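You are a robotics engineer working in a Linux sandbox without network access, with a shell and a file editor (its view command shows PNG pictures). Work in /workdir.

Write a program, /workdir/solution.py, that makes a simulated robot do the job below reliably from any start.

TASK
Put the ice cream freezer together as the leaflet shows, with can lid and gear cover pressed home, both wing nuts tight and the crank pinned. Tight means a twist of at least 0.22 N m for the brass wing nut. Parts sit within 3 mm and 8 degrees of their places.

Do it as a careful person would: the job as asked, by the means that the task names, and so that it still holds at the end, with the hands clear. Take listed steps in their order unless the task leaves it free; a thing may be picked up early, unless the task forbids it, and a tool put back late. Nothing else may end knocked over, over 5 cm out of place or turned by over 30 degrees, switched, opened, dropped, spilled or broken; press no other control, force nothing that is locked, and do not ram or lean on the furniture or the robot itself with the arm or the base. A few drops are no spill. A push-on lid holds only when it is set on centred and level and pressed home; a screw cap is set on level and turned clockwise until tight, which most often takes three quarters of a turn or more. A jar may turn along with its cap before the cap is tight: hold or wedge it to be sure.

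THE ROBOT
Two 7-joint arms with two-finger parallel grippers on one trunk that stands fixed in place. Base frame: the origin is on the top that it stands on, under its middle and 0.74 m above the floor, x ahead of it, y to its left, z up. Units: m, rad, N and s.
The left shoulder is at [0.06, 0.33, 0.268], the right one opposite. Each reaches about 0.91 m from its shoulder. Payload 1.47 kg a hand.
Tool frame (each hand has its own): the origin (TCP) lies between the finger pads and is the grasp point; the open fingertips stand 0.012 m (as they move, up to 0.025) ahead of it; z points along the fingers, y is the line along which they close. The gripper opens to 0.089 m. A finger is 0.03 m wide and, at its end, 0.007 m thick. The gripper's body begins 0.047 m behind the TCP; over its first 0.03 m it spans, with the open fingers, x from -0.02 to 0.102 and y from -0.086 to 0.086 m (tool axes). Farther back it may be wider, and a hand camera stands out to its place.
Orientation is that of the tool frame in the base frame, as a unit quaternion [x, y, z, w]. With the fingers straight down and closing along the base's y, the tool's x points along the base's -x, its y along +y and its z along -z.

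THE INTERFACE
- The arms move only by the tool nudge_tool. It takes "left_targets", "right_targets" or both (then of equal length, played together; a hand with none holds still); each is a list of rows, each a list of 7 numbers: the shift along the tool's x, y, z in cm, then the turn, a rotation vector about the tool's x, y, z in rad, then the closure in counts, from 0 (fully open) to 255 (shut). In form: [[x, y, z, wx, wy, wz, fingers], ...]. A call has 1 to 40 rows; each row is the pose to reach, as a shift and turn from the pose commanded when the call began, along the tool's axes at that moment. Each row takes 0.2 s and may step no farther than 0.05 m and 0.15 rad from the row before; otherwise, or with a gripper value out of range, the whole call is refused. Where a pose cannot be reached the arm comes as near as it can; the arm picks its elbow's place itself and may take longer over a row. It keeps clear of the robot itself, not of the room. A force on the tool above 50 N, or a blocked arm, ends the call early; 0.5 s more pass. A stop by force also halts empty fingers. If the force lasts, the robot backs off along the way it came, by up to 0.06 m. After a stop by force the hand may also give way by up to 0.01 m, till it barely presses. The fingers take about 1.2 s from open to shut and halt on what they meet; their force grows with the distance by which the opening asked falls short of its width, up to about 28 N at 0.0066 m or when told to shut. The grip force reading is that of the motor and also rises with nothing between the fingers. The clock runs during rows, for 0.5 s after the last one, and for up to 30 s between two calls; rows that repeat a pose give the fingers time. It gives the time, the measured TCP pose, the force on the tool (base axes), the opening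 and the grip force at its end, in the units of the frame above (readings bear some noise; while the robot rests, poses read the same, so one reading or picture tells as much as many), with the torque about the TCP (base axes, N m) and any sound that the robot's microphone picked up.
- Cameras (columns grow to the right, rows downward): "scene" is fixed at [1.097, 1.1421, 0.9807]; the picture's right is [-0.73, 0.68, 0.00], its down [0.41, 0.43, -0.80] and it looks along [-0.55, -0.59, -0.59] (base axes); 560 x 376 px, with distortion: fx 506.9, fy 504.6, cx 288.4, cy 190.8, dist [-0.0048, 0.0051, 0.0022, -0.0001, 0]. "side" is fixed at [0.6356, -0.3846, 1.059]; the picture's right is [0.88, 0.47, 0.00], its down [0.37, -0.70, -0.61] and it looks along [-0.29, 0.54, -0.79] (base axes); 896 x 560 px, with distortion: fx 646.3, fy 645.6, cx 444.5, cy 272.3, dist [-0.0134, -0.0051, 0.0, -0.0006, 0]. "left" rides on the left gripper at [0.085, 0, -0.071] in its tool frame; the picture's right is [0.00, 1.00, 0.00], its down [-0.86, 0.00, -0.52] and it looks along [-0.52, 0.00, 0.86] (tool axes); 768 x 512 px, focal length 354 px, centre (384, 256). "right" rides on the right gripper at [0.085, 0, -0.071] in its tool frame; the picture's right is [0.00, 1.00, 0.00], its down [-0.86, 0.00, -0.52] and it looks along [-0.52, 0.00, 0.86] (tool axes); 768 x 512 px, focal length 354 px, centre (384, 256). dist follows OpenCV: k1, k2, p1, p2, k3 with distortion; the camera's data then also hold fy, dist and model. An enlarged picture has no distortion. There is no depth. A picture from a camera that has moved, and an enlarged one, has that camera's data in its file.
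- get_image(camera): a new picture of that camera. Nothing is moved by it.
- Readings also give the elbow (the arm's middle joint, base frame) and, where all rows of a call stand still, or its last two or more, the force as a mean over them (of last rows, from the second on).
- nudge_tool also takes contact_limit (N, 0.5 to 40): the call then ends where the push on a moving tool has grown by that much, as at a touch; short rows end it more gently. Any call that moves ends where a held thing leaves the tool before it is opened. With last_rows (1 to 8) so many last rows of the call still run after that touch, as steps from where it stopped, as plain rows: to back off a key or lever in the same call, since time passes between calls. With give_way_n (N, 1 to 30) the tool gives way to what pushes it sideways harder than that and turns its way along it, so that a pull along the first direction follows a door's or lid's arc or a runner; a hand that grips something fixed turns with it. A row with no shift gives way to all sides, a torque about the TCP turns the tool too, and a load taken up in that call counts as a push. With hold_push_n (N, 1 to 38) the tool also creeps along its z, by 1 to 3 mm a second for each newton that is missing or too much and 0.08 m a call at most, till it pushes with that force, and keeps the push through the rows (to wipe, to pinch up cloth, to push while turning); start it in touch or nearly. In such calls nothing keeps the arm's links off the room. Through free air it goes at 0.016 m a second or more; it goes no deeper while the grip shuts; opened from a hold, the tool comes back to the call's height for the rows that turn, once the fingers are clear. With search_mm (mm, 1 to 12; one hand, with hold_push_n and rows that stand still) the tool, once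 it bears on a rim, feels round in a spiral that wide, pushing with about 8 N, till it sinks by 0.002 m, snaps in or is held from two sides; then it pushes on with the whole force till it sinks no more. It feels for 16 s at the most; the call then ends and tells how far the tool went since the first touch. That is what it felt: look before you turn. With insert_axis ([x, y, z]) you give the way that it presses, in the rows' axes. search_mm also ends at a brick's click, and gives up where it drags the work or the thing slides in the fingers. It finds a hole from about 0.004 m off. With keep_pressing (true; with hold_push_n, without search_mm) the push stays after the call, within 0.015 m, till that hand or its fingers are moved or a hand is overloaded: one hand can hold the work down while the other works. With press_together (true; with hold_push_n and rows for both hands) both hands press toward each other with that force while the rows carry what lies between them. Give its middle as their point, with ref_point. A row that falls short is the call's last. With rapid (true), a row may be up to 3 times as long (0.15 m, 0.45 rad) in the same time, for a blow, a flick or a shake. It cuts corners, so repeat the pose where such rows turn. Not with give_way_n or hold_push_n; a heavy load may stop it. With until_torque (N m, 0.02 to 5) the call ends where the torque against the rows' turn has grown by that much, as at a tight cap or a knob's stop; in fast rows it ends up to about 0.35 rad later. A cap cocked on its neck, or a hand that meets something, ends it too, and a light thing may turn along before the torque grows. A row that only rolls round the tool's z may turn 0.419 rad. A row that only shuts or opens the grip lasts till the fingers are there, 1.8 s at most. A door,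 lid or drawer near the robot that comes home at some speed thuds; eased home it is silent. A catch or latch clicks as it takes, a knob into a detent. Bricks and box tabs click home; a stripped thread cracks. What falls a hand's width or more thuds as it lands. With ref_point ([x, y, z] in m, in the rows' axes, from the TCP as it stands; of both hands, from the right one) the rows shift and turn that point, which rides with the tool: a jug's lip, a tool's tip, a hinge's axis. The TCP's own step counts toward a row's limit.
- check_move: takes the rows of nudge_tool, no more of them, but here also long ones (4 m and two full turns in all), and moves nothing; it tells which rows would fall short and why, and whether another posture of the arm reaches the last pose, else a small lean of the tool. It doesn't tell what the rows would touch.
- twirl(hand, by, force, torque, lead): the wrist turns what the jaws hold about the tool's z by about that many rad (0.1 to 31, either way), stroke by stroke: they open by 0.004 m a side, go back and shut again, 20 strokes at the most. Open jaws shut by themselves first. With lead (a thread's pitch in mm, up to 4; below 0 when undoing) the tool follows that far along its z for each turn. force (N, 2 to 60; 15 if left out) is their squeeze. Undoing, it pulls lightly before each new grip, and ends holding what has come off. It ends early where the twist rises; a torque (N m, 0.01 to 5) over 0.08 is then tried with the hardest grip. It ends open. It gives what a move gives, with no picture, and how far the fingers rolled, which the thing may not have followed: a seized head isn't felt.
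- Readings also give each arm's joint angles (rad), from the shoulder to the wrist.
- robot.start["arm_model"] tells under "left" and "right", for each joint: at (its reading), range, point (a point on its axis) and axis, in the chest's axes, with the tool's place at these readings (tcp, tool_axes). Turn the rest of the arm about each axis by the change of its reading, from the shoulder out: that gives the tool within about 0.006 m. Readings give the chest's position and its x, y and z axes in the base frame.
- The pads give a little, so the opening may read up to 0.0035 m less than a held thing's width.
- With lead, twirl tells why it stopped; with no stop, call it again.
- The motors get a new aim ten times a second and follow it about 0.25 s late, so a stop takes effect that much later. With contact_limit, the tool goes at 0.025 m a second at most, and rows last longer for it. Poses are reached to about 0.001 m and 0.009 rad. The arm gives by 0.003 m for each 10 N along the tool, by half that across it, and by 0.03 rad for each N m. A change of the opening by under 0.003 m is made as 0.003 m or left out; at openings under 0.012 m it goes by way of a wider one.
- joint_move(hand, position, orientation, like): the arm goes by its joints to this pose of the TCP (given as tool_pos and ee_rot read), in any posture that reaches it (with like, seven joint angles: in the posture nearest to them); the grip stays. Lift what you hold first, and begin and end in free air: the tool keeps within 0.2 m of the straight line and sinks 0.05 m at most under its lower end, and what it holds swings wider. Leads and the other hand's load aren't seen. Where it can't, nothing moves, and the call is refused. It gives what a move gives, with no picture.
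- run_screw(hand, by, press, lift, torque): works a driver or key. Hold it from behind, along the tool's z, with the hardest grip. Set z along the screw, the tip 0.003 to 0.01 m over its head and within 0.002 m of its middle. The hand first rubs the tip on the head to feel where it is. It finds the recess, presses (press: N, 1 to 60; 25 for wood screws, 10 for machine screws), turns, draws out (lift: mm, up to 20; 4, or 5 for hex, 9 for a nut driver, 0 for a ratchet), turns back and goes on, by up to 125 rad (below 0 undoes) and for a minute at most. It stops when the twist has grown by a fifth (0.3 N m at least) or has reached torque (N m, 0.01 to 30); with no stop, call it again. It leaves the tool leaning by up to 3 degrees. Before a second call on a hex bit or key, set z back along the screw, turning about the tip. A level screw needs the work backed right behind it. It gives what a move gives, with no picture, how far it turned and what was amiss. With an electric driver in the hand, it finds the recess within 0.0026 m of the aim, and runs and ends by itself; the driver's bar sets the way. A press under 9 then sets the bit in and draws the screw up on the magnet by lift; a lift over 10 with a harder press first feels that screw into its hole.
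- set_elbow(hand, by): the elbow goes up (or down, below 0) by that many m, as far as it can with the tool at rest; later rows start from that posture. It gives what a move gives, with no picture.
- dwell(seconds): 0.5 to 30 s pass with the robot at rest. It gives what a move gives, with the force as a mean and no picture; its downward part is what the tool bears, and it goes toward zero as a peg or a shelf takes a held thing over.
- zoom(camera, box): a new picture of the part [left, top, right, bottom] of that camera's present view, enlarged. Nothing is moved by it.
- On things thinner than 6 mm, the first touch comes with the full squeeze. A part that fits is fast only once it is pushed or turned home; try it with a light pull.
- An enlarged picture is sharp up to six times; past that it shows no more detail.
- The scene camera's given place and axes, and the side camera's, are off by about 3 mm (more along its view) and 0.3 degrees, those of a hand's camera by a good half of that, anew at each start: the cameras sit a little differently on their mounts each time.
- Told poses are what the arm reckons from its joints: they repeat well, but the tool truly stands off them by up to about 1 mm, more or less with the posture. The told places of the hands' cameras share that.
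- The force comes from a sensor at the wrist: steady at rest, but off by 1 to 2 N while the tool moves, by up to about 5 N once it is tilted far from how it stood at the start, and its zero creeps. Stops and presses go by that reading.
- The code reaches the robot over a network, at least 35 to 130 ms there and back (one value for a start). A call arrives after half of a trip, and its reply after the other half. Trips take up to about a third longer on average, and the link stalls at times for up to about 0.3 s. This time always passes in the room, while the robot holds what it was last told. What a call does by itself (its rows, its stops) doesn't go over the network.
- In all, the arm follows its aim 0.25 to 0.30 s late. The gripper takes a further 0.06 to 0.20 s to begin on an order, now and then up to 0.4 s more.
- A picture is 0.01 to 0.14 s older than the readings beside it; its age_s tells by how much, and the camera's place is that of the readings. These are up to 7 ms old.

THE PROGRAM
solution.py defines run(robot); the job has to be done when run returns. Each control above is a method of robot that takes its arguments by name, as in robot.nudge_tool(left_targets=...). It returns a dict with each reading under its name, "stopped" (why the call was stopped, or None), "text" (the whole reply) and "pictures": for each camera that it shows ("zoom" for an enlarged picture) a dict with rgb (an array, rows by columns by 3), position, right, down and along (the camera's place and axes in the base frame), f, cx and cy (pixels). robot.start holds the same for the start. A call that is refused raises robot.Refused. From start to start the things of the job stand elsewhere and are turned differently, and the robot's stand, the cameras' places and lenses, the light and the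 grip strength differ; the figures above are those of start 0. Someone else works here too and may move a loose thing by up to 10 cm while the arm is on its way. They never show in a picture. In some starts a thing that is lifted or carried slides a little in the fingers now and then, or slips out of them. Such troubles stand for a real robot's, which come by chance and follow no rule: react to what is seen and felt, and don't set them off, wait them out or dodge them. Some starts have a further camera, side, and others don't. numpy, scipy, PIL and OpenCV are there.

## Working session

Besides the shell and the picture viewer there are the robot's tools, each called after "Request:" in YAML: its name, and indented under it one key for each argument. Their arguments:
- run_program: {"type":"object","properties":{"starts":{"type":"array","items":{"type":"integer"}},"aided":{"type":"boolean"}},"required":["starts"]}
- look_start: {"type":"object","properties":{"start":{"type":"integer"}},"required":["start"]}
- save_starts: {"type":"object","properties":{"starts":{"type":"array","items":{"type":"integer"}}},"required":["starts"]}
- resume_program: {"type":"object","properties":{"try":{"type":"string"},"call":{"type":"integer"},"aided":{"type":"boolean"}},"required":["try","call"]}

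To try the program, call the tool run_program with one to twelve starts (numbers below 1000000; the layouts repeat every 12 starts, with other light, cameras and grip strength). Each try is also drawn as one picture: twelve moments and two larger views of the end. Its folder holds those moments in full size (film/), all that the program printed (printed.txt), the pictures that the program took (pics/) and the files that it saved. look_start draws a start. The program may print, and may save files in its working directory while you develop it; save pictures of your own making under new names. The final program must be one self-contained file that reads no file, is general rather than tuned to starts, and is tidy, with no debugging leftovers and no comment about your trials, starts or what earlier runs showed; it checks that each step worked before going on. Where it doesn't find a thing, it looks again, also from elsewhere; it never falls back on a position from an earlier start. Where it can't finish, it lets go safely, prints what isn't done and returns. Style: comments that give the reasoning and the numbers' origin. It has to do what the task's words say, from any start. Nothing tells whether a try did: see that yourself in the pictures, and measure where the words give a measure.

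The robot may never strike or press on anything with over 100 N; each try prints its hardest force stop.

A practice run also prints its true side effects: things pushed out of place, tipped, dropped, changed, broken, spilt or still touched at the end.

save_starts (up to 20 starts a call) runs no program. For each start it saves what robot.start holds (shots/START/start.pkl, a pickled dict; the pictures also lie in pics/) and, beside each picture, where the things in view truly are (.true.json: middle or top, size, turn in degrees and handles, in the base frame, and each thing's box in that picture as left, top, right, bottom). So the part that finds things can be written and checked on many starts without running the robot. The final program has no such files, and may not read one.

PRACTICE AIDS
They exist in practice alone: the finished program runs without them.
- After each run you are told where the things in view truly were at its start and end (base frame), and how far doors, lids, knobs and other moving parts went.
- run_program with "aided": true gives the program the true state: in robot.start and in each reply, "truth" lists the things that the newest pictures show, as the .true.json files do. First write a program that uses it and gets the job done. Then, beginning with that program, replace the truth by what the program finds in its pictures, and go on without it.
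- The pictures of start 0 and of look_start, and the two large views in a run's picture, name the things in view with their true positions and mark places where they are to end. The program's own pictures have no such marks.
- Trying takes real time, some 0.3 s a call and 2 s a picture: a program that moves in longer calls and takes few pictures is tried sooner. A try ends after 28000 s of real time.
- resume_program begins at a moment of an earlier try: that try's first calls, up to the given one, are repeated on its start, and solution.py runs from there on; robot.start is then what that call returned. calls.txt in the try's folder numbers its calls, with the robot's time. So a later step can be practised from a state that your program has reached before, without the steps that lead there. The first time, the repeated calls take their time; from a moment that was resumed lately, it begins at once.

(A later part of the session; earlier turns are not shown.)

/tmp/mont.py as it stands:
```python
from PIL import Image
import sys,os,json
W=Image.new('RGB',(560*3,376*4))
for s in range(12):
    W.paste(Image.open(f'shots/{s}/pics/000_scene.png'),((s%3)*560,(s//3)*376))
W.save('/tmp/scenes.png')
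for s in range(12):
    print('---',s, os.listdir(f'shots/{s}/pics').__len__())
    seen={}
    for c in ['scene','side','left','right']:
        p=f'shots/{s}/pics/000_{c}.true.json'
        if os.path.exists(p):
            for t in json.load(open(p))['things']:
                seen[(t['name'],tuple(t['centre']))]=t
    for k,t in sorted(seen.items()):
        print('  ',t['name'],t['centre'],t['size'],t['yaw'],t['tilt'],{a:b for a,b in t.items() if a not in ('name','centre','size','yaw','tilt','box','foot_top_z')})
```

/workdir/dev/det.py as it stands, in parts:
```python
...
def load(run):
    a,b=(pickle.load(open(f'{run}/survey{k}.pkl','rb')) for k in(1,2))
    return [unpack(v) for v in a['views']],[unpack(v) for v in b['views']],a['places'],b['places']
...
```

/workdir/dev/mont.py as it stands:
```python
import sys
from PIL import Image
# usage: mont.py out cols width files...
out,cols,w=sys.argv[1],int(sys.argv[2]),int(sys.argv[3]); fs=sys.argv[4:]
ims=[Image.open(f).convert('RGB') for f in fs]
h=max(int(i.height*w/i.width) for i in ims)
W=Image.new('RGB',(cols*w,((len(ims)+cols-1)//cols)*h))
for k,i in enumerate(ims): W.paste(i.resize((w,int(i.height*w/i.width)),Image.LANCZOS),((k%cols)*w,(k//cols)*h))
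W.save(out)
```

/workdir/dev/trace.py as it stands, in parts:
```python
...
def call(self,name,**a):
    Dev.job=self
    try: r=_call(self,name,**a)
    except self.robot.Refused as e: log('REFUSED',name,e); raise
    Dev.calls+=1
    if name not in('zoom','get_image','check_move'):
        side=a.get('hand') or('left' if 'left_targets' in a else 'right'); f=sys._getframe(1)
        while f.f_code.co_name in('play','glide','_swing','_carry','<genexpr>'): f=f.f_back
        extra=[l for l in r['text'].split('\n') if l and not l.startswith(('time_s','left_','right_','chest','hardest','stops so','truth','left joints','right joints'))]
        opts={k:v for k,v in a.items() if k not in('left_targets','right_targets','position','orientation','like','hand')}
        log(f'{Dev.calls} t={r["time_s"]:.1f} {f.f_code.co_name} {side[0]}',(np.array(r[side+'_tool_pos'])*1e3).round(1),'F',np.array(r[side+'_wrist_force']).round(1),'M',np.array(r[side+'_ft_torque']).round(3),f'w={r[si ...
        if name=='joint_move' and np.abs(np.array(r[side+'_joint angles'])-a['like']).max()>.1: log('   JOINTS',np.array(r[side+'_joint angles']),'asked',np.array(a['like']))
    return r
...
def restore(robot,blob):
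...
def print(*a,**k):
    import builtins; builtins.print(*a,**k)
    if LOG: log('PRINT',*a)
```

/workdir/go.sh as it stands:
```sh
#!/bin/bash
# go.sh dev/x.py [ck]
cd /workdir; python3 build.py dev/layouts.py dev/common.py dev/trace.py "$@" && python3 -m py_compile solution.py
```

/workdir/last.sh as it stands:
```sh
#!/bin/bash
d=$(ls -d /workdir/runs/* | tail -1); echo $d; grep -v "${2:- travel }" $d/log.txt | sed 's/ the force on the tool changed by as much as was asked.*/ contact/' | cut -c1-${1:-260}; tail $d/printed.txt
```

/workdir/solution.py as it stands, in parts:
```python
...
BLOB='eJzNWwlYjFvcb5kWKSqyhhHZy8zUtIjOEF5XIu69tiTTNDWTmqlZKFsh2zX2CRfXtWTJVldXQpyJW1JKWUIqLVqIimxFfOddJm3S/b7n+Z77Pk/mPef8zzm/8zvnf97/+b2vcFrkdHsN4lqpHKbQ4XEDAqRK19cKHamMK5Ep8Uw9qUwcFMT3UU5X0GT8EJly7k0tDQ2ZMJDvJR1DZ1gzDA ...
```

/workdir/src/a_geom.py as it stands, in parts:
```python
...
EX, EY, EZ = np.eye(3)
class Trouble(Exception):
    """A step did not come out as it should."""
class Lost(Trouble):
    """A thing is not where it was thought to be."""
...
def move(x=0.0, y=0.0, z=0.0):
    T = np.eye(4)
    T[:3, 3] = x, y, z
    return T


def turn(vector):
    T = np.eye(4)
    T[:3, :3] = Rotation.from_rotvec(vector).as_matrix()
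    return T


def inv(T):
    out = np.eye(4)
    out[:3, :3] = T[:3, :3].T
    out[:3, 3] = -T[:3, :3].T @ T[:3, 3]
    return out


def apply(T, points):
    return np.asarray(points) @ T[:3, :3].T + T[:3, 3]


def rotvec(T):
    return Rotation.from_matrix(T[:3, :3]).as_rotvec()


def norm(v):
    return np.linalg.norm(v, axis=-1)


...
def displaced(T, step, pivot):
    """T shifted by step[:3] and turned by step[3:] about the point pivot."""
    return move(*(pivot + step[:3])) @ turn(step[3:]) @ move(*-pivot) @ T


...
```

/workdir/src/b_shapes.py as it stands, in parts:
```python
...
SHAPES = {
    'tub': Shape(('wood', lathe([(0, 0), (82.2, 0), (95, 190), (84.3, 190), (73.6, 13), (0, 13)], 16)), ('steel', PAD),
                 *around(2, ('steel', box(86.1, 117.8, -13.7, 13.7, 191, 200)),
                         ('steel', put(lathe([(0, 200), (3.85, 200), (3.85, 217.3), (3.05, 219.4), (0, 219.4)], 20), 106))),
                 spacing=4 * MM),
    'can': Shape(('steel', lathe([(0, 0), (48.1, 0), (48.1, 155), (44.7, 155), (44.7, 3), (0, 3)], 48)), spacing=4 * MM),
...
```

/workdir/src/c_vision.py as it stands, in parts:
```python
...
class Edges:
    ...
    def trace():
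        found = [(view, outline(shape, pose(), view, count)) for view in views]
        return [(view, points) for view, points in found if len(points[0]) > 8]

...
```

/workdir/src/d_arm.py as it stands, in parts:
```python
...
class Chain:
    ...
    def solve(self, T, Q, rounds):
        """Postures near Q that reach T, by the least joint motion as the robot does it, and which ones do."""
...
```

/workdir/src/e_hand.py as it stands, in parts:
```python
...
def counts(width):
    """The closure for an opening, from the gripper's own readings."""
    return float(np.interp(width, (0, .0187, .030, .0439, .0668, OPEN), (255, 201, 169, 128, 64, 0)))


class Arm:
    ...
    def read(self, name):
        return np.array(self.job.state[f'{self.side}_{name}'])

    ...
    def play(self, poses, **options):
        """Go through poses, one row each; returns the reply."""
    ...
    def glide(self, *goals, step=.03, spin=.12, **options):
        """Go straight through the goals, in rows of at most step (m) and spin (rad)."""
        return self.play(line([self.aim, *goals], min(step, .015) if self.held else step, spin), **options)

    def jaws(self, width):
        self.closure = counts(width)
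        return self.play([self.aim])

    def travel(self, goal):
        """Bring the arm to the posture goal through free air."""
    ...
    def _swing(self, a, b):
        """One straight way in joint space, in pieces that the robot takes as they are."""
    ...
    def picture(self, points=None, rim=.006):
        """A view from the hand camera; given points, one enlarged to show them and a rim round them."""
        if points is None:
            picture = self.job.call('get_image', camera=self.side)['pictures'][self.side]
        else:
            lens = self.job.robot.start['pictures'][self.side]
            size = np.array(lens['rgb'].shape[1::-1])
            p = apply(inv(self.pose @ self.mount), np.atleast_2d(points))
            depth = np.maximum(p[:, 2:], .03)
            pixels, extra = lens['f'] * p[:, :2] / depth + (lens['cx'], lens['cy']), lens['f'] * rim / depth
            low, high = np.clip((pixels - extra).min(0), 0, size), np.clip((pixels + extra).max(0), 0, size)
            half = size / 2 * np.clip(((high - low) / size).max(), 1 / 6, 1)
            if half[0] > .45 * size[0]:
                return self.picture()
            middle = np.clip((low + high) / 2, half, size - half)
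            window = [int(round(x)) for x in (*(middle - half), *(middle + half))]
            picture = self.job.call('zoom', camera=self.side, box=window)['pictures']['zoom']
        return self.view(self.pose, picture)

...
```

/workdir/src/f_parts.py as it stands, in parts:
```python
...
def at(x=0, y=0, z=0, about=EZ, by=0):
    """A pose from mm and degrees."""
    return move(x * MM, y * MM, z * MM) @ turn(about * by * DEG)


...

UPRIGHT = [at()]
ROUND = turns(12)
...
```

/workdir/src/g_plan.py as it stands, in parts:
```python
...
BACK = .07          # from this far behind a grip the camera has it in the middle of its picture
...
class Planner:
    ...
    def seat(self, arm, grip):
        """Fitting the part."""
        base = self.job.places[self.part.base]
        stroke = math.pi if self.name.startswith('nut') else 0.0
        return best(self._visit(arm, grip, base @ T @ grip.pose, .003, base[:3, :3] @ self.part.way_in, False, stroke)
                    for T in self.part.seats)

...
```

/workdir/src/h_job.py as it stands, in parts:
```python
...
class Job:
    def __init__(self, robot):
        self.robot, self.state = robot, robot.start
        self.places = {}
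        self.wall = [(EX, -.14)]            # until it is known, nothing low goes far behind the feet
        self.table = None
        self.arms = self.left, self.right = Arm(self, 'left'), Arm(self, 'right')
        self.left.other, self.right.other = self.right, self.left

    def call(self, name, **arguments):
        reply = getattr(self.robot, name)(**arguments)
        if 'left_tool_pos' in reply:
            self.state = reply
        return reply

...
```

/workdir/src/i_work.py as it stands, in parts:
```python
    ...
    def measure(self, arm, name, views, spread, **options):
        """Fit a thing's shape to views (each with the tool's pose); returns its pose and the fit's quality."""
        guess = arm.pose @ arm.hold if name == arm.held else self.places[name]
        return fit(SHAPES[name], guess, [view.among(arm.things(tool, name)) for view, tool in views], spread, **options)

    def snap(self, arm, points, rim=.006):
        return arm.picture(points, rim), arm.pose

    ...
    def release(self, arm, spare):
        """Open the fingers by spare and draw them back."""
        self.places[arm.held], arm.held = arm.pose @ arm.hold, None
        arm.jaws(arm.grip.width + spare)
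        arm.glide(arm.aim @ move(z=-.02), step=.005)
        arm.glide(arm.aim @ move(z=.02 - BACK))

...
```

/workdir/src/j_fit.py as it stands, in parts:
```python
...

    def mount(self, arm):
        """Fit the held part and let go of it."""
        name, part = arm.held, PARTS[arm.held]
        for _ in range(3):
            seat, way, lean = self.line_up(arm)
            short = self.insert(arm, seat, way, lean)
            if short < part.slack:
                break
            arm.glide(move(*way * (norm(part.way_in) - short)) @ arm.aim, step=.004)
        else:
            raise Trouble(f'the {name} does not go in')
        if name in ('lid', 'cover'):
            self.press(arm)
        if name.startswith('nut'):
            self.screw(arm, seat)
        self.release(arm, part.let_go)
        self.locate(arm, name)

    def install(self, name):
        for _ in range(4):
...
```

View /workdir/start0/pics/000_side.png

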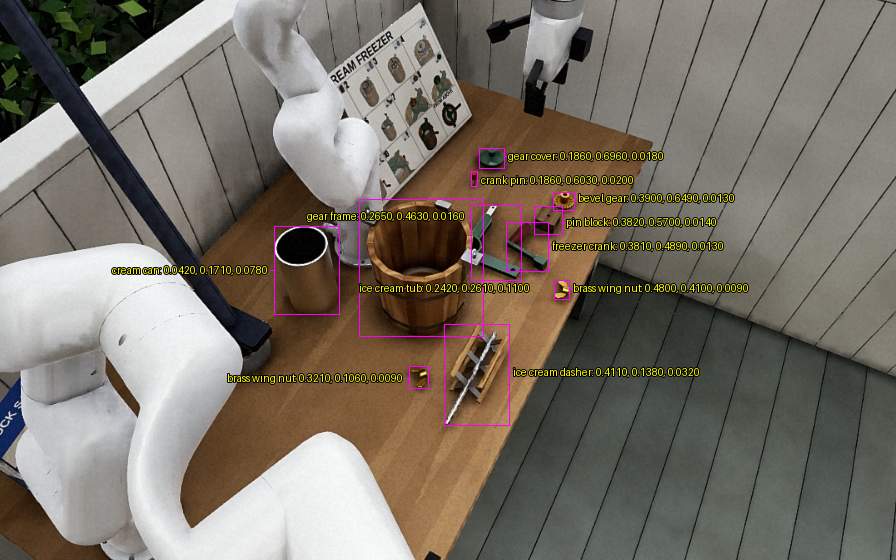

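```bash
cd /workdir; python3 - <<'E'
import re
p='src/j_fit.py'; s=open(p).read()
s=s.replace('''    def mount(self, arm):''','''    def stroke(self, arm, pivot, drift, step):
        """Turn the gripped nut by half a turn, or less if that makes it tight; returns whether it does."""
        start, zero = arm.aim, arm.read('ft_torque')[2]

        def tool(angle):
            return move(*drift * (1 - math.cos(angle)) / 2) @ start @ displaced(np.eye(4), np.r_[0, 0, 0, angle * EZ], pivot)

        angles = np.linspace(0, math.pi, int(math.pi / step) + 2)[1:]
        if not arm.play([tool(angle) for angle in angles], hold_push_n=3, until_torque=.1)['stopped']:
            return False
        # On its seat the twist grows by some 1.5 N m a rad, so the rest goes in small steps.
        while norm(rotvec(inv(start) @ arm.aim)) < math.pi - .04:
            arm.play([arm.aim @ turn(EZ * .035)] * 3)
            if arm.read('ft_torque')[2] - zero > TIGHT:
                return True
        return False

    def screw(self, arm, seat):
        """Turn the held nut down its stud until it is tight, and let go of it."""
        name, posture, hold = arm.held, arm.joints, arm.hold
        first, drift = arm.pose, np.zeros(3)
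        self.places[name], arm.held = arm.pose @ hold, None
        for _ in range(18):                 # it has 8 mm to go, at 0.7 mm a stroke
            before, nut = arm.pose, self.places[name]
            tight = self.stroke(arm, apply(inv(before), nut[:3, 3]), drift, .35 if nut[2, 3] > seat[2, 3] + .0025 else .12)
            pull = arm.force
            self.places[name] = displaced(nut, np.r_[0, 0, -.0007, rotvec(arm.pose @ inv(before))], nut[:3, 3])
            arm.jaws(WINGS_CLEAR)
            # What pulled sideways at this stroke's end is allowed for in the next, at 0.2 mm a newton.
            drift += (pull - arm.force) * (1, 1, 0) * .0002
            view = self.snap(arm, apply(self.places[name], SHAPES[name].faces.reshape(-1, 3)))
            nut, quality = self.measure(arm, name, [view], (.0005, .0005, .0012, .005, .005, .25))
            if quality[0] < .3:
                raise Lost(name)
            self.places[name] = nut
            if tight:
                return
            tool = move(*nut[:3, 3] - (first @ hold)[:3, 3]) @ first
            arm._swing(arm.joints, arm.chain.solve(tool, posture[None], 8)[0][0])
            arm.jaws(0)
        raise Trouble(f'the {name} does not get tight')

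    def mount(self, arm):''')
s=s.replace('''            self.screw(arm, seat)
        self.release(arm, part.let_go)
''','''            self.screw(arm, seat)
            arm.glide(arm.aim @ move(z=-BACK))
        else:
            self.release(arm, part.let_go)
''')
open(p,'w').write(s)
p='src/f_parts.py'; s=open(p).read()
s=s.replace('''UPRIGHT = [at()]''','''TIGHT = .31             # N m: the 0.22 that are asked for, and as much again as the reading may be off
WINGS_CLEAR = .056      # the opening at which the fingers pass round a nut's wings
UPRIGHT = [at()]''')
open(p,'w').write(s)
p='src/e_hand.py'; s=open(p).read()
s=s.replace('''        self.closure = counts(width)
        return self.play([self.aim])
''','''        self.closure = counts(width)
        if self.play([self.aim])['stopped']:    # as when a part settles between the pads
            self.play([self.aim])
''')
open(p,'w').write(s)
E
cat > dev/x4.py <<'E'
def run(robot):
    job=restore(robot,BLOB)
    todo=TODO
    for name in todo: job.install(name)
E
cat > res.sh <<'E'
#!/bin/bash
# res.sh ck 'list of names' [extra dev file]
cd /workdir; echo "TODO=$2" > dev/todo.py; ./go.sh dev/todo.py ${3:-dev/x4.py} $1
E
chmod +x res.sh; ./res.sh runs/022_start7/ck_afternut1.pkl "['nut 2','gear','cover']"
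```

```text
resume at call 303
```

Request:
resume_program:
  try: "022_start7"
  call: 303

```text
start 7: the program crashed; ended at 942 s after 231 calls; force stops 0; side effects: none; picture: runs/023_start7/film.png
truly, at the start (base frame, m): ice cream tub middle [0.27, 0.251, 0.11], turned 90.0 degrees; cream can middle [0.165, 0.066, 0.078], turned 6.0 degrees; ice cream dasher middle [0.377, 0.034, 0.032], turned -77.0 degrees; gear frame middle [0.266, 0.451, 0.016], turned 91.0 degrees; bevel gear middle [0.175, 0.64, 0.013], turned 49.0 degrees; freezer crank middle [0.401, 0.502, 0.013], turned 87.0 degrees; crank pin middle [0.473, 0.339, 0.02], turned -175.0 degrees; cream can lid middle [0.234, -0.084, 0.014], turned 75.0 degrees; brass wing nut middle [0.447, 0.209, 0.009], turned 6.0 degrees; brass wing nut middle [0.427, 0.262, 0.009], turned 28.0 degrees; gear cover middle [0.295, 0.648, 0.018], turned 112.0 degrees; leaflet middle [-0.011, 0.695, 0.133], turned 83.0 degrees
truly, at the end (base frame, m): ice cream tub middle [0.274, 0.213, 0.11], turned 102.0 degrees; cream can middle [0.275, 0.212, 0.102], turned 47.0 degrees; ice cream dasher middle [0.275, 0.212, 0.131], turned 59.0 degrees; gear frame middle [0.264, 0.263, 0.216], turned 102.0 degrees; bevel gear middle [0.235, 0.637, 0.015], turned 27.0 degrees; freezer crank middle [0.401, 0.502, 0.013], turned 87.0 degrees; crank pin middle [0.473, 0.339, 0.02], turned -175.0 degrees; cream can lid middle [0.275, 0.212, 0.184], turned 124.0 degrees; brass wing nut middle [0.378, 0.234, 0.222], turned -66.0 degrees; brass wing nut middle [0.171, 0.189, 0.222], turned -33.0 degrees; gear cover middle [0.295, 0.648, 0.018], turned 112.0 degrees; leaflet middle [-0.011, 0.695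, 0.133], turned 83.0 degrees; pin block middle [0.382, 0.57, 0.014], turned 90.0 degrees
the gear is not where it was
Traceback (most recent call last):
  File "solution.py", line 1905, in run
    for name in todo: job.install(name)
                      ~~~~~~~~~~~^^^^^^
  File "solution.py", line 1887, in install
    log('#### INSTALL',name); _install(self,name); b=PARTS[name].base
                              ~~~~~~~~^^^^^^^^^^^
  File "solution.py", line 1766, in install
    self.mount(next((arm for arm in self.arms if arm.held), None) or self.bring(name))
                                                                     ~~~~~~~~~~^^^^^^
  File "solution.py", line 1655, in bring
    raise Trouble(f'the {name} does not come to lie as it is needed')
<run_path>.Trouble: the gear does not come to lie as it is needed
```

```bash
cd /workdir; ./last.sh 200 | grep -v ' jaws ' | awk 'NR<=150'
```

```text
/workdir/runs/023_start7
#### INSTALL nut 2
PLAN nut 2 cost 10.5 left grip 3 stop [260. -20.   0.] 4.3s
  fit#1 locate nut n=1 q=[0.8] d= [ 5.72 -0.73 -0.4 ] r= [-0.19 -0.08  7.12]
308 t=554.8 fetch l [452.6 160.7  42. ] F [-0.5 -0.6  0.2] M [ 0.   -0.04 -0.08] w=59.2  
  fit#2 locate nut n=2 q=[0.82 0.29] d= [ 0.03  0.14 -0.21] r= [-0.02  0.07  0.1 ]
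310 t=556.1 bring l [456.5 126.6  60.4] F [-0.2 -0.1  0.1] M [-0.01 -0.02 -0.04] w=59.2  
  detect nut 2 2 True [450. 208.   9.] 0.4s
PLAN nut 2 cost 22.1 left grip 3 stop [450. 208.   0.] 7.8s
  fit#3 locate nut n=1 q=[0.82] d= [-2.2   0.59  0.01] r= [-0.1  -0.12  6.73]
321 t=586.9 fetch l [453.5 161.4  41.9] F [-0.5 -0.3  0.4] M [-0.04 -0.04 -0.08] w=60.0  
  fit#4 locate nut n=2 q=[0.78 0.8 ] d= [ 0.07  0.1  -0.15] r= [-0.05  0.05  0.06]
323 t=590.3 fetch l [450.  191.6  25.7] F [-0.3 -0.1  0.4] M [-0.05 -0.04 -0.05] w=60.0 {'contact_limit': 6} 
325 t=593.8 lift l [449.4 192.   65. ] F [-0.4  0.   0. ] M [-0.03 -0.04 -0.07] w=48.0  
  fit#5 inspect nut n=1 q=[0.75] d= [ 0.63 -0.74  0.16] r= [0.08 0.15 0.15]
  fit#6 inspect nut n=1 q=[0.75] d= [ 0.72 -0.73  0.06] r= [0.05 0.18 0.2 ]
  fit#7 inspect nut n=1 q=[0.73] d= [ 0.11 -0.01 -0.04] r= [ 0.05 -0.3  -0.17]
  fit#8 inspect nut n=1 q=[0.71] d= [ 0.16 -0.01 -0.07] r= [ 0.09 -0.35 -0.21]
331 t=605.8 lay l [463.3 216.4  35.2] F [-0.4  0.3  0.5] M [ 0.01 -0.1   0.02] w=48.0  
332 t=608.5 lay l [463.5 216.   29.8] F [-0.7  0.5  1.6] M [ 0.02 -0.08  0.02] w=48.0 {'contact_limit': 3} stopped in row 10 (left hand): contact
334 t=611.0 release l [471.5 220.8  47.6] F [-0.3  0.3  0.4] M [-0.01 -0.07  0.01] w=59.6  
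335 t=612.0 release l [491.8 232.5  91.5] F [-0.5  0.5  0.6] M [-0.03 -0.09  0.03] w=59.6  
PLAN nut 2 cost 15.7 right grip 0 stop False 4.9s
  fit#9 locate nut n=1 q=[0.65] d= [-1.38 -1.06  0.07] r= [ 0.22 -0.06  0.66]
343 t=629.6 fetch r [448.8 206.8  63. ] F [ 0.2 -0.1  0.8] M [0.03 0.02 0.  ] w=34.4  
  fit#10 locate nut n=2 q=[0.7  0.23] d= [ 0.09 -0.01 -0.18] r= [-0.41  0.6   0.5 ]
345 t=630.9 bring r [448.5 206.8 102.9] F [-0.1 -0.3  0.4] M [ 0.04 -0.02 -0.01] w=34.4  
  detect nut 2 2 True [449. 206.  12.] 0.3s
PLAN nut 2 cost 15.2 right grip 0 stop False 4.6s
  fit#11 locate nut n=1 q=[0.69] d= [-0.63  0.35 -0.01] r= [ 0.05 -0.1   0.53]
360 t=657.5 fetch r [448.6 206.2  62.5] F [ 0.2 -0.2  0.3] M [0.04 0.04 0.  ] w=34.0  
  fit#12 locate nut n=2 q=[0.11 0.74] d= [0.95 0.46 0.23] r= [-0.05 -0.02  0.01]
362 t=660.1 fetch r [449.  206.7  27.7] F [ 0.1 -0.3  0.3] M [0.05 0.03 0.  ] w=34.0 {'contact_limit': 6} 
364 t=662.9 lift r [448.8 205.9  67.6] F [ 0.1 -0.6 -0.1] M [0.07 0.01 0.  ] w=18.0  
  fit#13 inspect nut n=1 q=[0.73] d= [ 0.2  -0.15  0.26] r= [ 0.08 -0.54 -0.1 ]
  fit#14 inspect nut n=1 q=[0.74] d= [ 0.1  -0.15  0.4 ] r= [ 0.06 -0.65 -0.1 ]
   JOINTS [-1.854 -0.857  2.395  0.593  0.564  1.798 -1.408] asked [-1.839 -0.894  2.274  0.559  0.669  1.83  -1.423]
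373 t=676.4 sight r [419.9 191.4 269. ] F [0.1 0.  0.3] M [-0.01  0.01  0.  ] w=18.0  
375 t=678.2 sight r [340.4 150.7 268.9] F [0.4 0.2 0.2] M [-0.02  0.06  0.  ] w=18.0  
377 t=680.0 sight r [380.1 231.3 267.8] F [ 0.2 -0.1  0. ] M [ 0.01  0.02 -0.01] w=18.0  
  fit#15 sight tub n=2 q=[0.49 0.76] d= [-1.95  2.19 -0.15] r= [ 0.01  0.01 -0.16]
378 t=681.1 insert r [377.7 233.1 260.3] F [ 0.3 -0.1  0.3] M [0.01 0.04 0.01] w=18.0  
  fit#16 inspect nut n=1 q=[0.73] d= [-0.17 -0.04  0.21] r= [-0.07  0.02  0.23]
  fit#17 inspect nut n=1 q=[0.71] d= [-0.55 -0.06  0.67] r= [-0.06 -0.16  0.31]
380 t=682.6 insert r [378.4 233.6 252.2] F [ 0.2 -0.1  0. ] M [0.01 0.03 0.  ] w=18.0  
381 t=685.3 insert r [378.2 233.4 245.5] F [0.3 0.4 0.7] M [-0.01  0.06  0.02] w=18.0 {'contact_limit': 5} stopped in row 11 (right hand): contact
SHORT nut 2 7.193 lean [0. 0. 0.]
382 t=687.7 stroke r [377.6 234.1 244.5] F [-2.3  0.4  2.7] M [ 0.13  0.03 -0.03] w=18.0 {'hold_push_n': 3, 'until_torque': 0.1} 
  fit#18 screw nut n=1 q=[0.73] d= [-0.24  0.15  0.52] r= [-0.02 -0.05  1.13]
385 t=693.4 screw r [377.7 233.8 245.9] F [ 0.2 -0.2  0.3] M [0.04 0.03 0.  ] w=56.0  
387 t=697.4 stroke r [378.2 233.5 245. ] F [1.1 2.5 1.6] M [ 0.14 -0.06  0.03] w=16.8 {'hold_push_n': 3, 'until_torque': 0.1} 
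  fit#19 screw nut n=1 q=[0.74] d= [ 0.21  0.29 -0.04] r= [-0.02  0.03 19.71]
390 t=703.1 screw r [378.1 233.6 244.7] F [ 0.3 -0.4  0.3] M [ 0.07  0.06 -0.01] w=56.0  
392 t=707.9 stroke r [378.1 233.5 244.3] F [-1.1 -4.3  2.4] M [0.   0.06 0.02] w=16.8 {'hold_push_n': 3, 'until_torque': 0.1} 
  fit#20 screw nut n=1 q=[0.74] d= [-0.25 -0.16  0.15] r= [ 0.05 -0.01  0.46]
395 t=714.0 screw r [377.5 233.1 243.7] F [ 0.4 -0.3  0.2] M [0.04 0.06 0.  ] w=56.0  
397 t=718.1 stroke r [378.  233.5 243.6] F [2.3 3.  2.2] M [0.05 0.05 0.03] w=16.8 {'hold_push_n': 3, 'until_torque': 0.1} 
  fit#21 screw nut n=1 q=[0.72] d= [0.06 0.14 0.24] r= [-0.09  0.01  0.76]
400 t=724.0 screw r [377.6 233.9 244.2] F [ 0.1 -0.3  0.1] M [0.04 0.03 0.  ] w=56.0  
402 t=728.8 stroke r [378.6 232.9 243.2] F [-0.8 -0.5  2.9] M [0.05 0.08 0.01] w=16.8 {'hold_push_n': 3, 'until_torque': 0.1} 
  fit#22 screw nut n=1 q=[0.71] d= [-0.07 -0.05 -0.32] r= [ 0.12 -0.03 -0.98]
405 t=734.5 screw r [378.  233.4 242.9] F [ 0.2 -0.2  0.2] M [0.04 0.03 0.  ] w=56.0  
407 t=738.9 stroke r [378.1 233.7 242.4] F [-0.3 -4.2  2.7] M [ 0.07  0.07 -0.04] w=16.8 {'hold_push_n': 3, 'until_torque': 0.1} 
  fit#23 screw nut n=1 q=[0.71] d= [0.06 0.15 0.15] r= [-0.14 -0.01  1.14]
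410 t=745.1 screw r [378.  234.3 242.6] F [ 0.6 -0.2  0.1] M [0.03 0.1  0.  ] w=56.0  
412 t=749.3 stroke r [378.5 232.6 241.7] F [0.4 2.6 1.9] M [0.   0.1  0.01] w=16.8 {'hold_push_n': 3, 'until_torque': 0.1} 
  fit#24 screw nut n=1 q=[0.73] d= [-0.13 -0.18  0.03] r= [ 0.01  0.04 -0.23]
415 t=755.2 screw r [377.3 233.8 241.2] F [ 0.4 -0.4  0.2] M [ 0.06  0.06 -0.01] w=56.0  
417 t=760.4 stroke r [378.  233.2 241. ] F [ 3.1 -0.7  3. ] M [0.   0.06 0.03] w=16.8 {'hold_push_n': 3, 'until_torque': 0.1} 
  fit#25 screw nut n=1 q=[0.73] d= [0.05 0.05 0.1 ] r= [-0.15  0.03  0.87]
420 t=766.3 screw r [377.8 234.  241.1] F [ 0.  -0.1  0.6] M [0.02 0.01 0.  ] w=56.0  
422 t=773.9 stroke r [378.2 233.3 240.1] F [ 0.3 -1.   3.1] M [0.04 0.06 0.02] w=16.8 {'hold_push_n': 3, 'until_torque': 0.1} 
  fit#26 screw nut n=1 q=[0.75] d= [-0.04 -0.01  0.08] r= [-0.    0.08 -0.2 ]
425 t=779.6 screw r [377.8 233.6 240.2] F [ 0.3 -0.2  0.2] M [0.02 0.05 0.  ] w=56.0  
427 t=787.4 stroke r [378.1 233.3 239.7] F [ 0.5 -0.5  3.3] M [0.03 0.09 0.03] w=16.8 {'hold_push_n': 3, 'until_torque': 0.1} 
  fit#27 screw nut n=1 q=[0.74] d= [ 0.15  0.   -0.07] r= [-0.04  0.04  0.49]
430 t=793.1 screw r [377.3 233.8 239.5] F [0.1 0.  0. ] M [ 0.    0.03 -0.01] w=56.0  
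432 t=800.7 stroke r [378.1 233.3 239. ] F [0.1 0.  3.2] M [0.01 0.08 0.03] w=16.8 {'hold_push_n': 3, 'until_torque': 0.1} 
  fit#28 screw nut n=1 q=[0.68] d= [-0.07  0.12  0.31] r= [0.04 0.04 0.  ]
435 t=806.4 screw r [377.7 234.3 239.3] F [ 0.1 -0.4  0.2] M [0.06 0.03 0.  ] w=56.0  
437 t=814.0 stroke r [378.4 233.2 238.6] F [ 0.2 -0.3  3.1] M [0.01 0.   0.02] w=16.8 {'hold_push_n': 3, 'until_torque': 0.1} 
  fit#29 screw nut n=1 q=[0.71] d= [ 0.07 -0.08  0.06] r= [-0.09  0.09 -0.15]
440 t=819.7 screw r [378.1 233.7 238.5] F [ 0.1 -0.1  0.3] M [0.02 0.02 0.  ] w=56.0  
442 t=822.8 stroke r [377.8 233.9 238.4] F [0.8 1.  0.3] M [ 0.12 -0.09 -0.1 ] w=16.8 {'hold_push_n': 3, 'until_torque': 0.1} stopped in row 6 (right hand): the torque grew by the amount asked; the co
443 t=824.0 stroke r [377.9 233.9 238.3] F [-0.5 -1.   0.7] M [0.06 0.01 0.09] w=16.8  
444 t=825.2 stroke r [377.9 233.9 238.3] F [1.  0.3 0. ] M [0.03 0.13 0.13] w=16.8  
445 t=826.4 stroke r [377.9 233.9 238.3] F [0.6 0.  0.3] M [ 0.16 -0.06  0.15] w=16.8  
446 t=827.5 stroke r [377.9 233.9 238.3] F [-0.8 -1.5  0.9] M [ 0.03 -0.01  0.21] w=16.8  
447 t=828.7 stroke r [377.9 233.9 238.3] F [0.8 0.5 0. ] M [-0.02 -0.17  0.23] w=16.8  
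448 t=829.9 stroke r [377.9 233.9 238.3] F [ 0.3 -0.1  0.2] M [ 0.06 -0.02  0.31] w=16.8  
449 t=831.1 stroke r [377.9 233.9 238.3] F [-0.2 -1.   0.4] M [-0.01 -0.02  0.31] w=16.8  
450 t=832.3 stroke r [377.9 233.9 238.3] F [ 0.2 -0.9  0.7] M [0.09 0.21 0.3 ] w=16.8  
451 t=833.5 stroke r [377.9 233.9 238.3] F [1.  0.1 0.1] M [-0.02  0.    0.42] w=16.8  
  fit#30 screw nut n=1 q=[0.63] d= [ 0.05 -0.25  0.25] r= [-0.05  0.1   1.7 ]
454 t=836.4 mount r [377.9 233.  308.1] F [ 0.   0.  -0.2] M [-0.01  0.01 -0.01] w=56.0  
  fit#31 locate nut n=1 q=[0.73] d= [ 0.04  0.13 -0.23] r= [ 0.02  0.6  -0.14]
RESULT nut 2 in tub [105.8   0.1 209. ] [  0.5   0.2 102.1]
== checkpoint afternut 2 call 455 wall 770s
#### INSTALL gear
PLAN gear cost 3.9 left grip 0 stop False 0.8s
  fit#32 locate gear n=1 q=[0.68] d= [-1.08  2.56  0.48] r= [-0.14  0.19 -0.  ]
462 t=848.6 fetch l [174.7 640.8  78.1] F [-0.2 -0.1  1. ] M [ 0.03 -0.03 -0.03] w=36.4  
  fit#33 locate gear n=2 q=[0.69 0.73] d= [0.06 0.07 0.15] r= [-0.03 -0.04  0.  ]
464 t=851.3 fetch l [174.7 640.5  43.2] F [-0.2  0.4  1. ] M [-0.06 -0.04 -0.02] w=36.4 {'contact_limit': 6} 
466 t=854.2 lift l [174.4 640.4  83.3] F [-0.2  0.1 -0.3] M [ 0.   -0.02 -0.01] w=19.6  
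  fit#34 inspect gear n=1 q=[0.76] d= [ 0.1  -0.16 -0.07] r= [ 0.12 -0.03  0.  ]
  fit#35 inspect gear n=1 q=[0.75] d= [ 0.14 -0.18 -0.11] r= [ 0.08 -0.07 -0.01]
PRINT the gear is not where it was
  detect gear 2 True [233. 636.  13.] 0.1s
PLAN gear cost 3.7 left grip 0 stop False 0.6s
  fit#36 locate gear n=1 q=[0.09] d= [ 0.58 -3.18  0.07] r= [-0.04  0.01  0.  ]
478 t=870.9 bring l [232.9 635.6 152.5] F [-0.1  0.1  0.7] M [ 0.    0.01 -0.01] w=35.6  
  detect gear 2 True [232. 632.  13.] 0.1s
PLAN gear cost 3.6 left grip 0 stop False 0.6s
  fit#37 locate gear n=1 q=[0.17] d= [3.39 4.22 0.01] r= [-0.02  0.06  0.  ]
488 t=883.6 bring l [232.5 632.1 152.4] F [ 0.1 -0.1  1. ] M [ 0.02  0.02 -0.02] w=35.6  
  detect gear 2 True [230. 633.  13.] 0.1s
PLAN gear cost 3.6 left grip 0 stop False 0.7s
  fit#38 locate gear n=1 q=[0.19] d= [ 3.99  3.84 -0.04] r= [ 0.06 -0.   -0.  ]
498 t=896.4 bring l [230.5 632.6 151.7] F [0. 0. 1.] M [ 0.    0.   -0.02] w=36.4  
  detect gear 2 True [233. 633.  13.] 0.1s
PLAN gear cost 4.0 left grip 0 stop False 0.7s
  fit#39 locate gear n=1 q=[0.09] d= [-1.95 -0.19  0.04] r= [0.02 0.03 0.  ]
508 t=909.9 bring l [233.6 632.7 152.5] F [-0.1  0.   0.9] M [ 0.01 -0.01 -0.02] w=36.0  
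  detect gear 2 True [232. 632.  13.] 0.1s
PLAN gear cost 3.6 left grip 0 stop False 0.7s
  fit#40 locate gear n=1 q=[0.19] d= [ 2.06  4.25 -0.01] r= [ 0.02  0.03 -0.  ]
518 t=922.5 bring l [231.6 632.6 151.8] F [-0.1 -0.2  1.1] M [ 0.05  0.   -0.02] w=36.4  
  detect gear 2 True [235. 635.  13.] 0.1s
PLAN gear cost 3.8 left grip 0 stop False 0.6s
  fit#41 locate gear n=1 q=[0.11] d= [-2.79 -1.76  0.06] r= [-0.11 -0.   -0.  ]
528 t=935.8 bring l [234.5 634.6 152.5] F [ 0.  -0.2  1.2] M [ 0.02  0.01 -0.01] w=36.0  
  detect gear 2 True [233. 632.  13.] 0.1s
                      ~~~~~~~~~~~^^^^^^
  File "solution.py", line 1887, in install
    log('#### INSTALL',name); _install(self,name); b=PARTS[name].base
                              ~~~~~~~~^^^^^^^^^^^
  File "solution.py", line 1766, in install
    self.mount(next((arm for arm in self.arms if arm.held), None) or self.bring(name))
                                                                     ~~~~~~~~~~^^^^^^
  File "solution.py", line 1655, in bring
    raise Trouble(f'the {name} does not come to lie as it is needed')
<run_path>.Trouble: the gear does not come to lie as it is needed
```

```bash
cd /workdir; d=runs/023_start7; grep -A8 "fit#35" $d/log.txt | cut -c1-260; python3 dev/mont.py /tmp/m.jpg 2 700 $d/f035_gear.jpg $d/f036_gear.jpg $d/f002_nut.jpg $d/f010_nut.jpg
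```

```text
  fit#35 inspect gear n=1 q=[0.75] d= [ 0.14 -0.18 -0.11] r= [ 0.08 -0.07 -0.01]
468 t=858.1 travel l [286.7 580.7 141.9] F [-0.1 -0.2  0.7] M [ 0.03 -0.02 -0.01] w=0.0  stopped in row 9 (left hand): the held thing left the tool; the commanded pose is now the measured one
PRINT the gear is not where it was
469 t=860.6 travel l [252.3 580.9 269.7] F [ 0.3 -0.2  0.9] M [ 0.02  0.1  -0.01] w=0.0  
470 t=862.8 jaws l [252.3 580.9 269.5] F [ 0.2 -0.5  0.9] M [0.07 0.1  0.02] w=88.4  
472 t=864.5 travel l [157.7 580.6 263.8] F [ 0.4 -0.9  1. ] M [0.08 0.16 0.09] w=88.4  
473 t=865.2 jaws l [158.  580.7 263.8] F [ 0.6 -0.7  1.2] M [0.07 0.2  0.07] w=88.4  
  detect gear 2 True [233. 636.  13.] 0.1s
PLAN gear cost 3.7 left grip 0 stop False 0.6s
```

View /tmp/m.jpg

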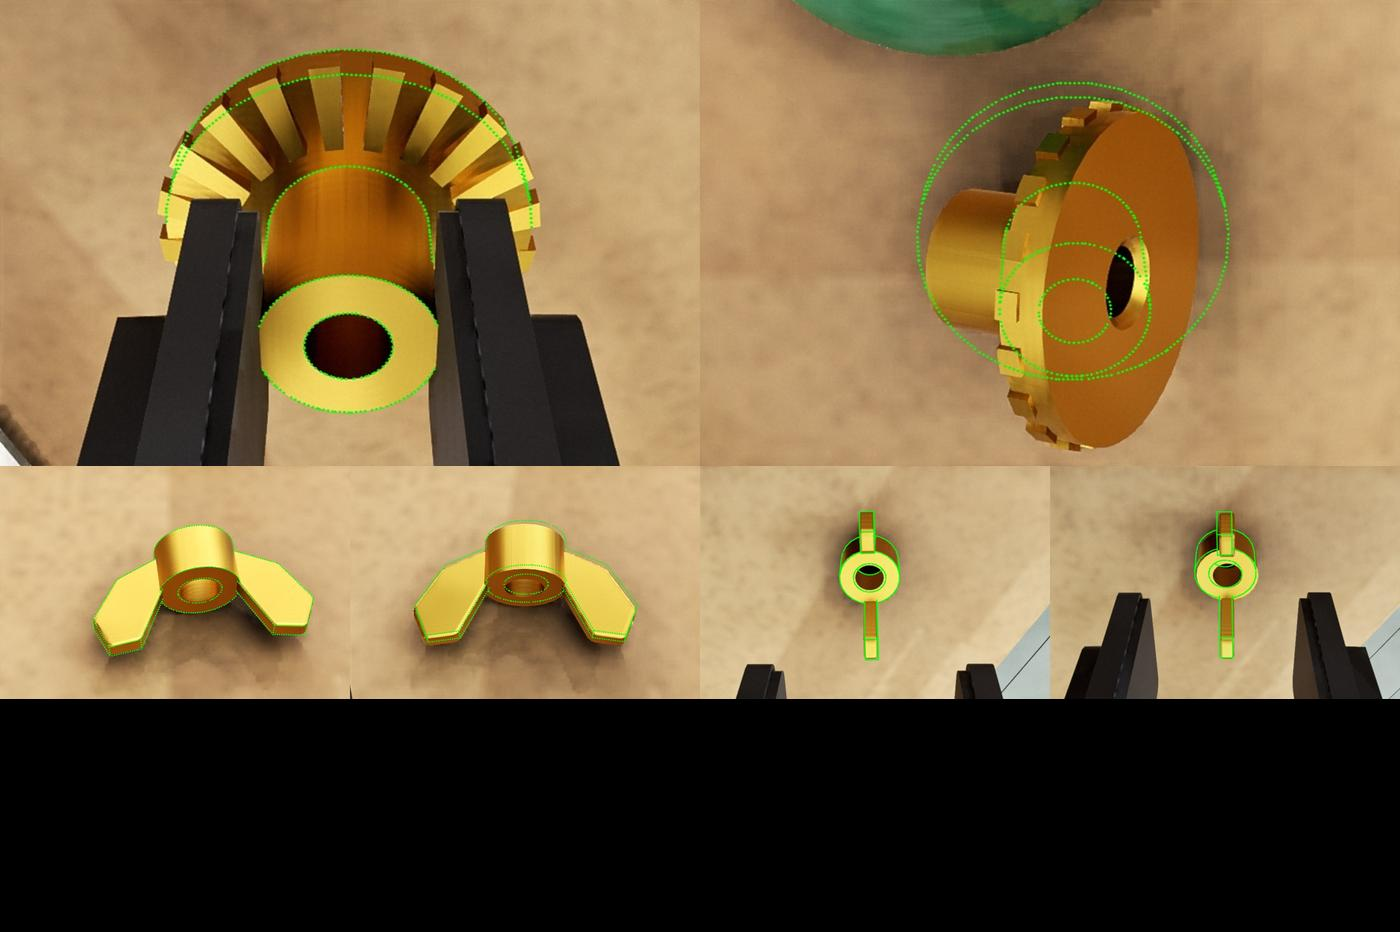

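```bash
cd /workdir; d=runs/023_start7; ls $d/pics | head -12; sed -n 300,326p $d/calls.txt | cut -c1-150; f=$(ls $d/pics/*.json | head -1); cat $f | head -c 900; echo; grep -E "^(30[4-9]|35[5-9]|36[0-2]) " $d/log.txt | cut -c1-120; python3 - <<'E'
import json,glob
for f in sorted(glob.glob('/workdir/runs/023_start7/pics/*.json'))[:40]:
    j=json.load(open(f)); print(f[-16:],j.get('position'),j.get('age_s'),j.get('time_s'))
E
```

```text
346_zoom.json
346_zoom.png
349_zoom.json
349_zoom.png
353_left.json
353_left.png
356_left.json
356_left.png
361_zoom.json
361_zoom.png
363_zoom.json
363_zoom.png
300 539.8 s nudge_tool
301 541.2 s nudge_tool
302 541.2 s zoom
303 542.5 s nudge_tool
304 548.5 s nudge_tool
305 552.5 s joint_move
306 553.5 s joint_move
307 553.6 s zoom
308 554.8 s nudge_tool
309 554.8 s zoom
310 556.1 s nudge_tool
311 558.1 s joint_move
312 559.5 s nudge_tool
313 559.6 s get_image
314 566.0 s joint_move
315 566.8 s nudge_tool
316 566.9 s get_image
317 576.5 s nudge_tool
318 578.6 s joint_move
319 585.0 s joint_move
320 585.0 s zoom
321 586.9 s nudge_tool
322 586.9 s zoom
323 590.3 s nudge_tool
324 592.2 s nudge_tool
325 593.8 s nudge_tool
326 593.9 s zoom
{"position": [0.4407, 0.1069, 0.1658], "right": [1.0, -0.0094, 0.0013], "down": [-0.0073, -0.8542, -0.5198], "along": [0.006, 0.5198, -0.8543], "f": 1865.8, "cx": 386.6, "cy": 337.8, "age_s": 0.116}
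304 t=548.5 jaws l [171.1 189.3 308.2] F [ 0.2 -0.1  0.4] M [ 0.01  0.03 -0.02] w=59.2  
305 t=552.5 travel l [440.7 130.5 177.7] F [-0.1 -0.4  0.3] M [-0.03  0.   -0.02] w=59.2  
306 t=553.5 travel l [441.1 131.   58. ] F [-0.4 -0.2  0. ] M [ 0.01 -0.04 -0.06] w=59.2  
308 t=554.8 fetch l [452.6 160.7  42. ] F [-0.5 -0.6  0.2] M [ 0.   -0.04 -0.08] w=59.2  
355 t=652.2 travel r [365.7 159.9 557.7] F [0.  1.6 1.2] M [-0.27  0.06 -0.09] w=34.0  
356 t=654.1 travel r [448.7 205.8 277.3] F [ 0.2 -0.4  0.2] M [0.06 0.02 0.  ] w=34.0  
357 t=655.4 travel r [448.6 206.  158.2] F [-0.3 -0.5 -0.1] M [ 0.08 -0.02 -0.01] w=34.0  
358 t=656.3 travel r [448.4 205.9  98.1] F [ 0.  -0.5  0.4] M [ 0.07  0.01 -0.01] w=34.0  
360 t=657.5 fetch r [448.6 206.2  62.5] F [ 0.2 -0.2  0.3] M [0.04 0.04 0.  ] w=34.0  
362 t=660.1 fetch r [449.  206.7  27.7] F [ 0.1 -0.3  0.3] M [0.05 0.03 0.  ] w=34.0 {'contact_limit': 6} 
cs/346_zoom.json [0.4407, 0.1069, 0.1658] 0.116 None
cs/349_zoom.json [0.4548, 0.138, 0.15] 0.122 None
cs/353_left.json [0.447, 0.2091, 0.373] 0.122 None
cs/356_left.json [0.3164, 0.2069, 0.3728] 0.119 None
cs/361_zoom.json [0.4507, 0.1058, 0.1667] 0.1 None
cs/363_zoom.json [0.4555, 0.1381, 0.15] 0.112 None
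cs/367_zoom.json [0.4516, 0.1687, 0.1731] 0.108 None
cs/371_zoom.json [0.5574, 0.2695, 0.0921] 0.095 None
cs/384_zoom.json [0.4074, 0.2804, 0.1681] 0.125 None
cs/386_zoom.json [0.4052, 0.2786, 0.1341] 0.111 None
s/392_right.json [0.4465, 0.2058, 0.3682] 0.11 None
s/395_right.json [0.3191, 0.205, 0.3687] 0.11 None
cs/402_zoom.json [0.4055, 0.2783, 0.169] 0.123 None
cs/404_zoom.json [0.4054, 0.2786, 0.1334] 0.106 None
cs/408_zoom.json [0.4049, 0.2786, 0.1385] 0.098 None
cs/417_zoom.json [0.3634, 0.2538, 0.3406] 0.105 None
cs/419_zoom.json [0.2837, 0.2129, 0.3404] 0.127 None
cs/422_zoom.json [0.3208, 0.2954, 0.3321] 0.109 None
cs/428_zoom.json [0.4348, 0.1687, 0.3142] 0.128 None
cs/433_zoom.json [0.4335, 0.1674, 0.3145] 0.125 None
cs/438_zoom.json [0.4339, 0.1687, 0.3147] 0.119 None
cs/443_zoom.json [0.4337, 0.1685, 0.313] 0.103 None
cs/449_zoom.json [0.4351, 0.1674, 0.3124] 0.126 None
cs/454_zoom.json [0.4333, 0.1682, 0.3131] 0.122 None
cs/459_zoom.json [0.4357, 0.1676, 0.3112] 0.104 None
cs/464_zoom.json [0.4327, 0.1688, 0.3105] 0.112 None
cs/470_zoom.json [0.4337, 0.1683, 0.31] 0.096 None
cs/475_zoom.json [0.434, 0.1676, 0.3091] 0.113 None
cs/480_zoom.json [0.4342, 0.1683, 0.3082] 0.104 None
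cs/486_zoom.json [0.4343, 0.1682, 0.3079] 0.108 None
cs/500_zoom.json [0.3771, 0.3176, 0.3101] 0.106 None
cs/502_zoom.json [0.3771, 0.3166, 0.3802] 0.117 None
cs/508_zoom.json [0.2183, 0.71, 0.1829] 0.095 None
cs/510_zoom.json [0.2174, 0.7135, 0.1482] 0.095 None
cs/515_zoom.json [0.2172, 0.7132, 0.1534] 0.101 None
cs/519_left.json [0.2889, 0.5797, 0.3738] 0.111 None
cs/522_left.json [0.1582, 0.5796, 0.3744] 0.108 None
cs/525_zoom.json [0.3186, 0.6359, 0.1828] 0.117 None
cs/529_left.json [0.2343, 0.6351, 0.3742] 0.103 None
cs/532_left.json [0.1043, 0.6356, 0.3745] 0.097 None
```

```bash
cd /workdir; for d in runs/0{09,1,2}*; do grep -B4 -E "left the tool|is not where" $d/log.txt 2>/dev/null | grep -v "fit#" | sed "s|^|${d:5} |" | sed -E 's/F \[.*\] w=/w=/' | cut -c1-150; done | head -70
```

```text
011_start10 51 t=94.9 jaws l [175.3  -3.8 157.8] w=5.2  
011_start10 52 t=96.5 lift l [175.8  -3.7 197.4] w=5.2  
011_start10 == checkpoint canheld call 53 wall 145s
011_start10 54 t=100.2 travel l [273.   30.1 311.8] w=0.0  stopped (left hand): the held thing left the tool; the commanded pose is now the measured o
012_start10  [ 0.473 -0.235  0.001  1.224 -0.002  2.159  1.517]
012_start10  [ 0.474 -0.562  0.     2.084 -0.002  1.627  1.518]]
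012_start10 [array([ 0.176, -0.004,  0.197]), array([0.328, 0.193, 0.571]), array([0.328, 0.193, 0.391])]
012_start10 55 t=102.8 travel l [292.8  22.8 370.6] w=0.0  stopped (left hand): the held thing left the tool; the commanded pose is now the measured o
018_start10 221 t=357.8 travel l [394.3 112.6 297.6] w=48.1  
018_start10 222 t=358.7 travel l [395.  113.3 296.8] w=48.1  
018_start10 223 t=362.1 travel l [254.   -7.8 308.5] w=48.1  
018_start10 224 t=363.0 travel l [254.1  -8.3 308.6] w=48.1  
018_start10 225 t=366.5 travel l [256.3 -12.6  83.9] w=17.0  stopped in row 15 (left hand): the held thing left the tool; the commanded pose is now th
020_start2 107 t=214.6 jaws l [ 213.8 -168.7   39.7] w=26.0  
020_start2 108 t=216.3 lift l [ 213.6 -168.1   80.1] w=26.0  
020_start2 110 t=220.8 travel l [320.4 -50.6 208.9] w=0.0  heard: thud | stopped in row 13 (left hand): the held thing left the tool; the commanded po
020_start2 PRINT the lid is not where it was
020_start2 --
020_start2 220 t=397.3 travel r [433.5 118.6 128.6] w=14.8  stopped in row 4 (right hand): the held thing left the tool; the commanded pose is now the
020_start2 PRINT the nut 1 is not where it was
022_start7 243 t=403.6 jaws l [171.7 189.2 244.5] w=56.0  
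022_start7 Z [171.8  189.06 217.44] [  0.148  -0.382 -18.134]
022_start7 245 t=407.3 run l [172.4 189.2 238.1] w=56.0  
022_start7 246 t=408.5 jaws l [171.5 189.1 237.9] w=16.4  stopped in row 1 (left hand): the held thing left the tool; the commanded pose is now the me
023_start7 465 t=852.7 jaws l [174.7 640.4  43.2] w=19.6  
023_start7 466 t=854.2 lift l [174.4 640.4  83.3] w=19.6  
023_start7 468 t=858.1 travel l [286.7 580.7 141.9] w=0.0  stopped in row 9 (left hand): the held thing left the tool; the commanded pose is now the m
023_start7 PRINT the gear is not where it was
```

```bash
cd /workdir; python3 - <<'E'
p='src/e_hand.py'; s=open(p).read()
s=s.replace('''        if points is None:
            picture = self.job.call('get_image\'''','''        if self.job.last == 'joint_move':   # that call ends while the arm still settles
            self.job.call('dwell', seconds=.5)
        if points is None:
            picture = self.job.call('get_image\'''')
open(p,'w').write(s)
p='src/h_job.py'; s=open(p).read()
s=s.replace('''        self.robot, self.state = robot, robot.start
''','''        self.robot, self.state, self.last = robot, robot.start, None
''')
s=s.replace('''        reply = getattr(self.robot, name)(**arguments)
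''','''        reply, self.last = getattr(self.robot, name)(**arguments), name
''')
open(p,'w').write(s)
p='dev/trace.py'; s=open(p).read()
s=s.replace("if name not in('zoom','get_image','check_move'):","if name not in('zoom','get_image','check_move','dwell'):")
open(p,'w').write(s)
E
./res.sh runs/023_start7/ck_afternut2.pkl "['gear','cover','crank','pin']"
```

```text
resume at call 455
```

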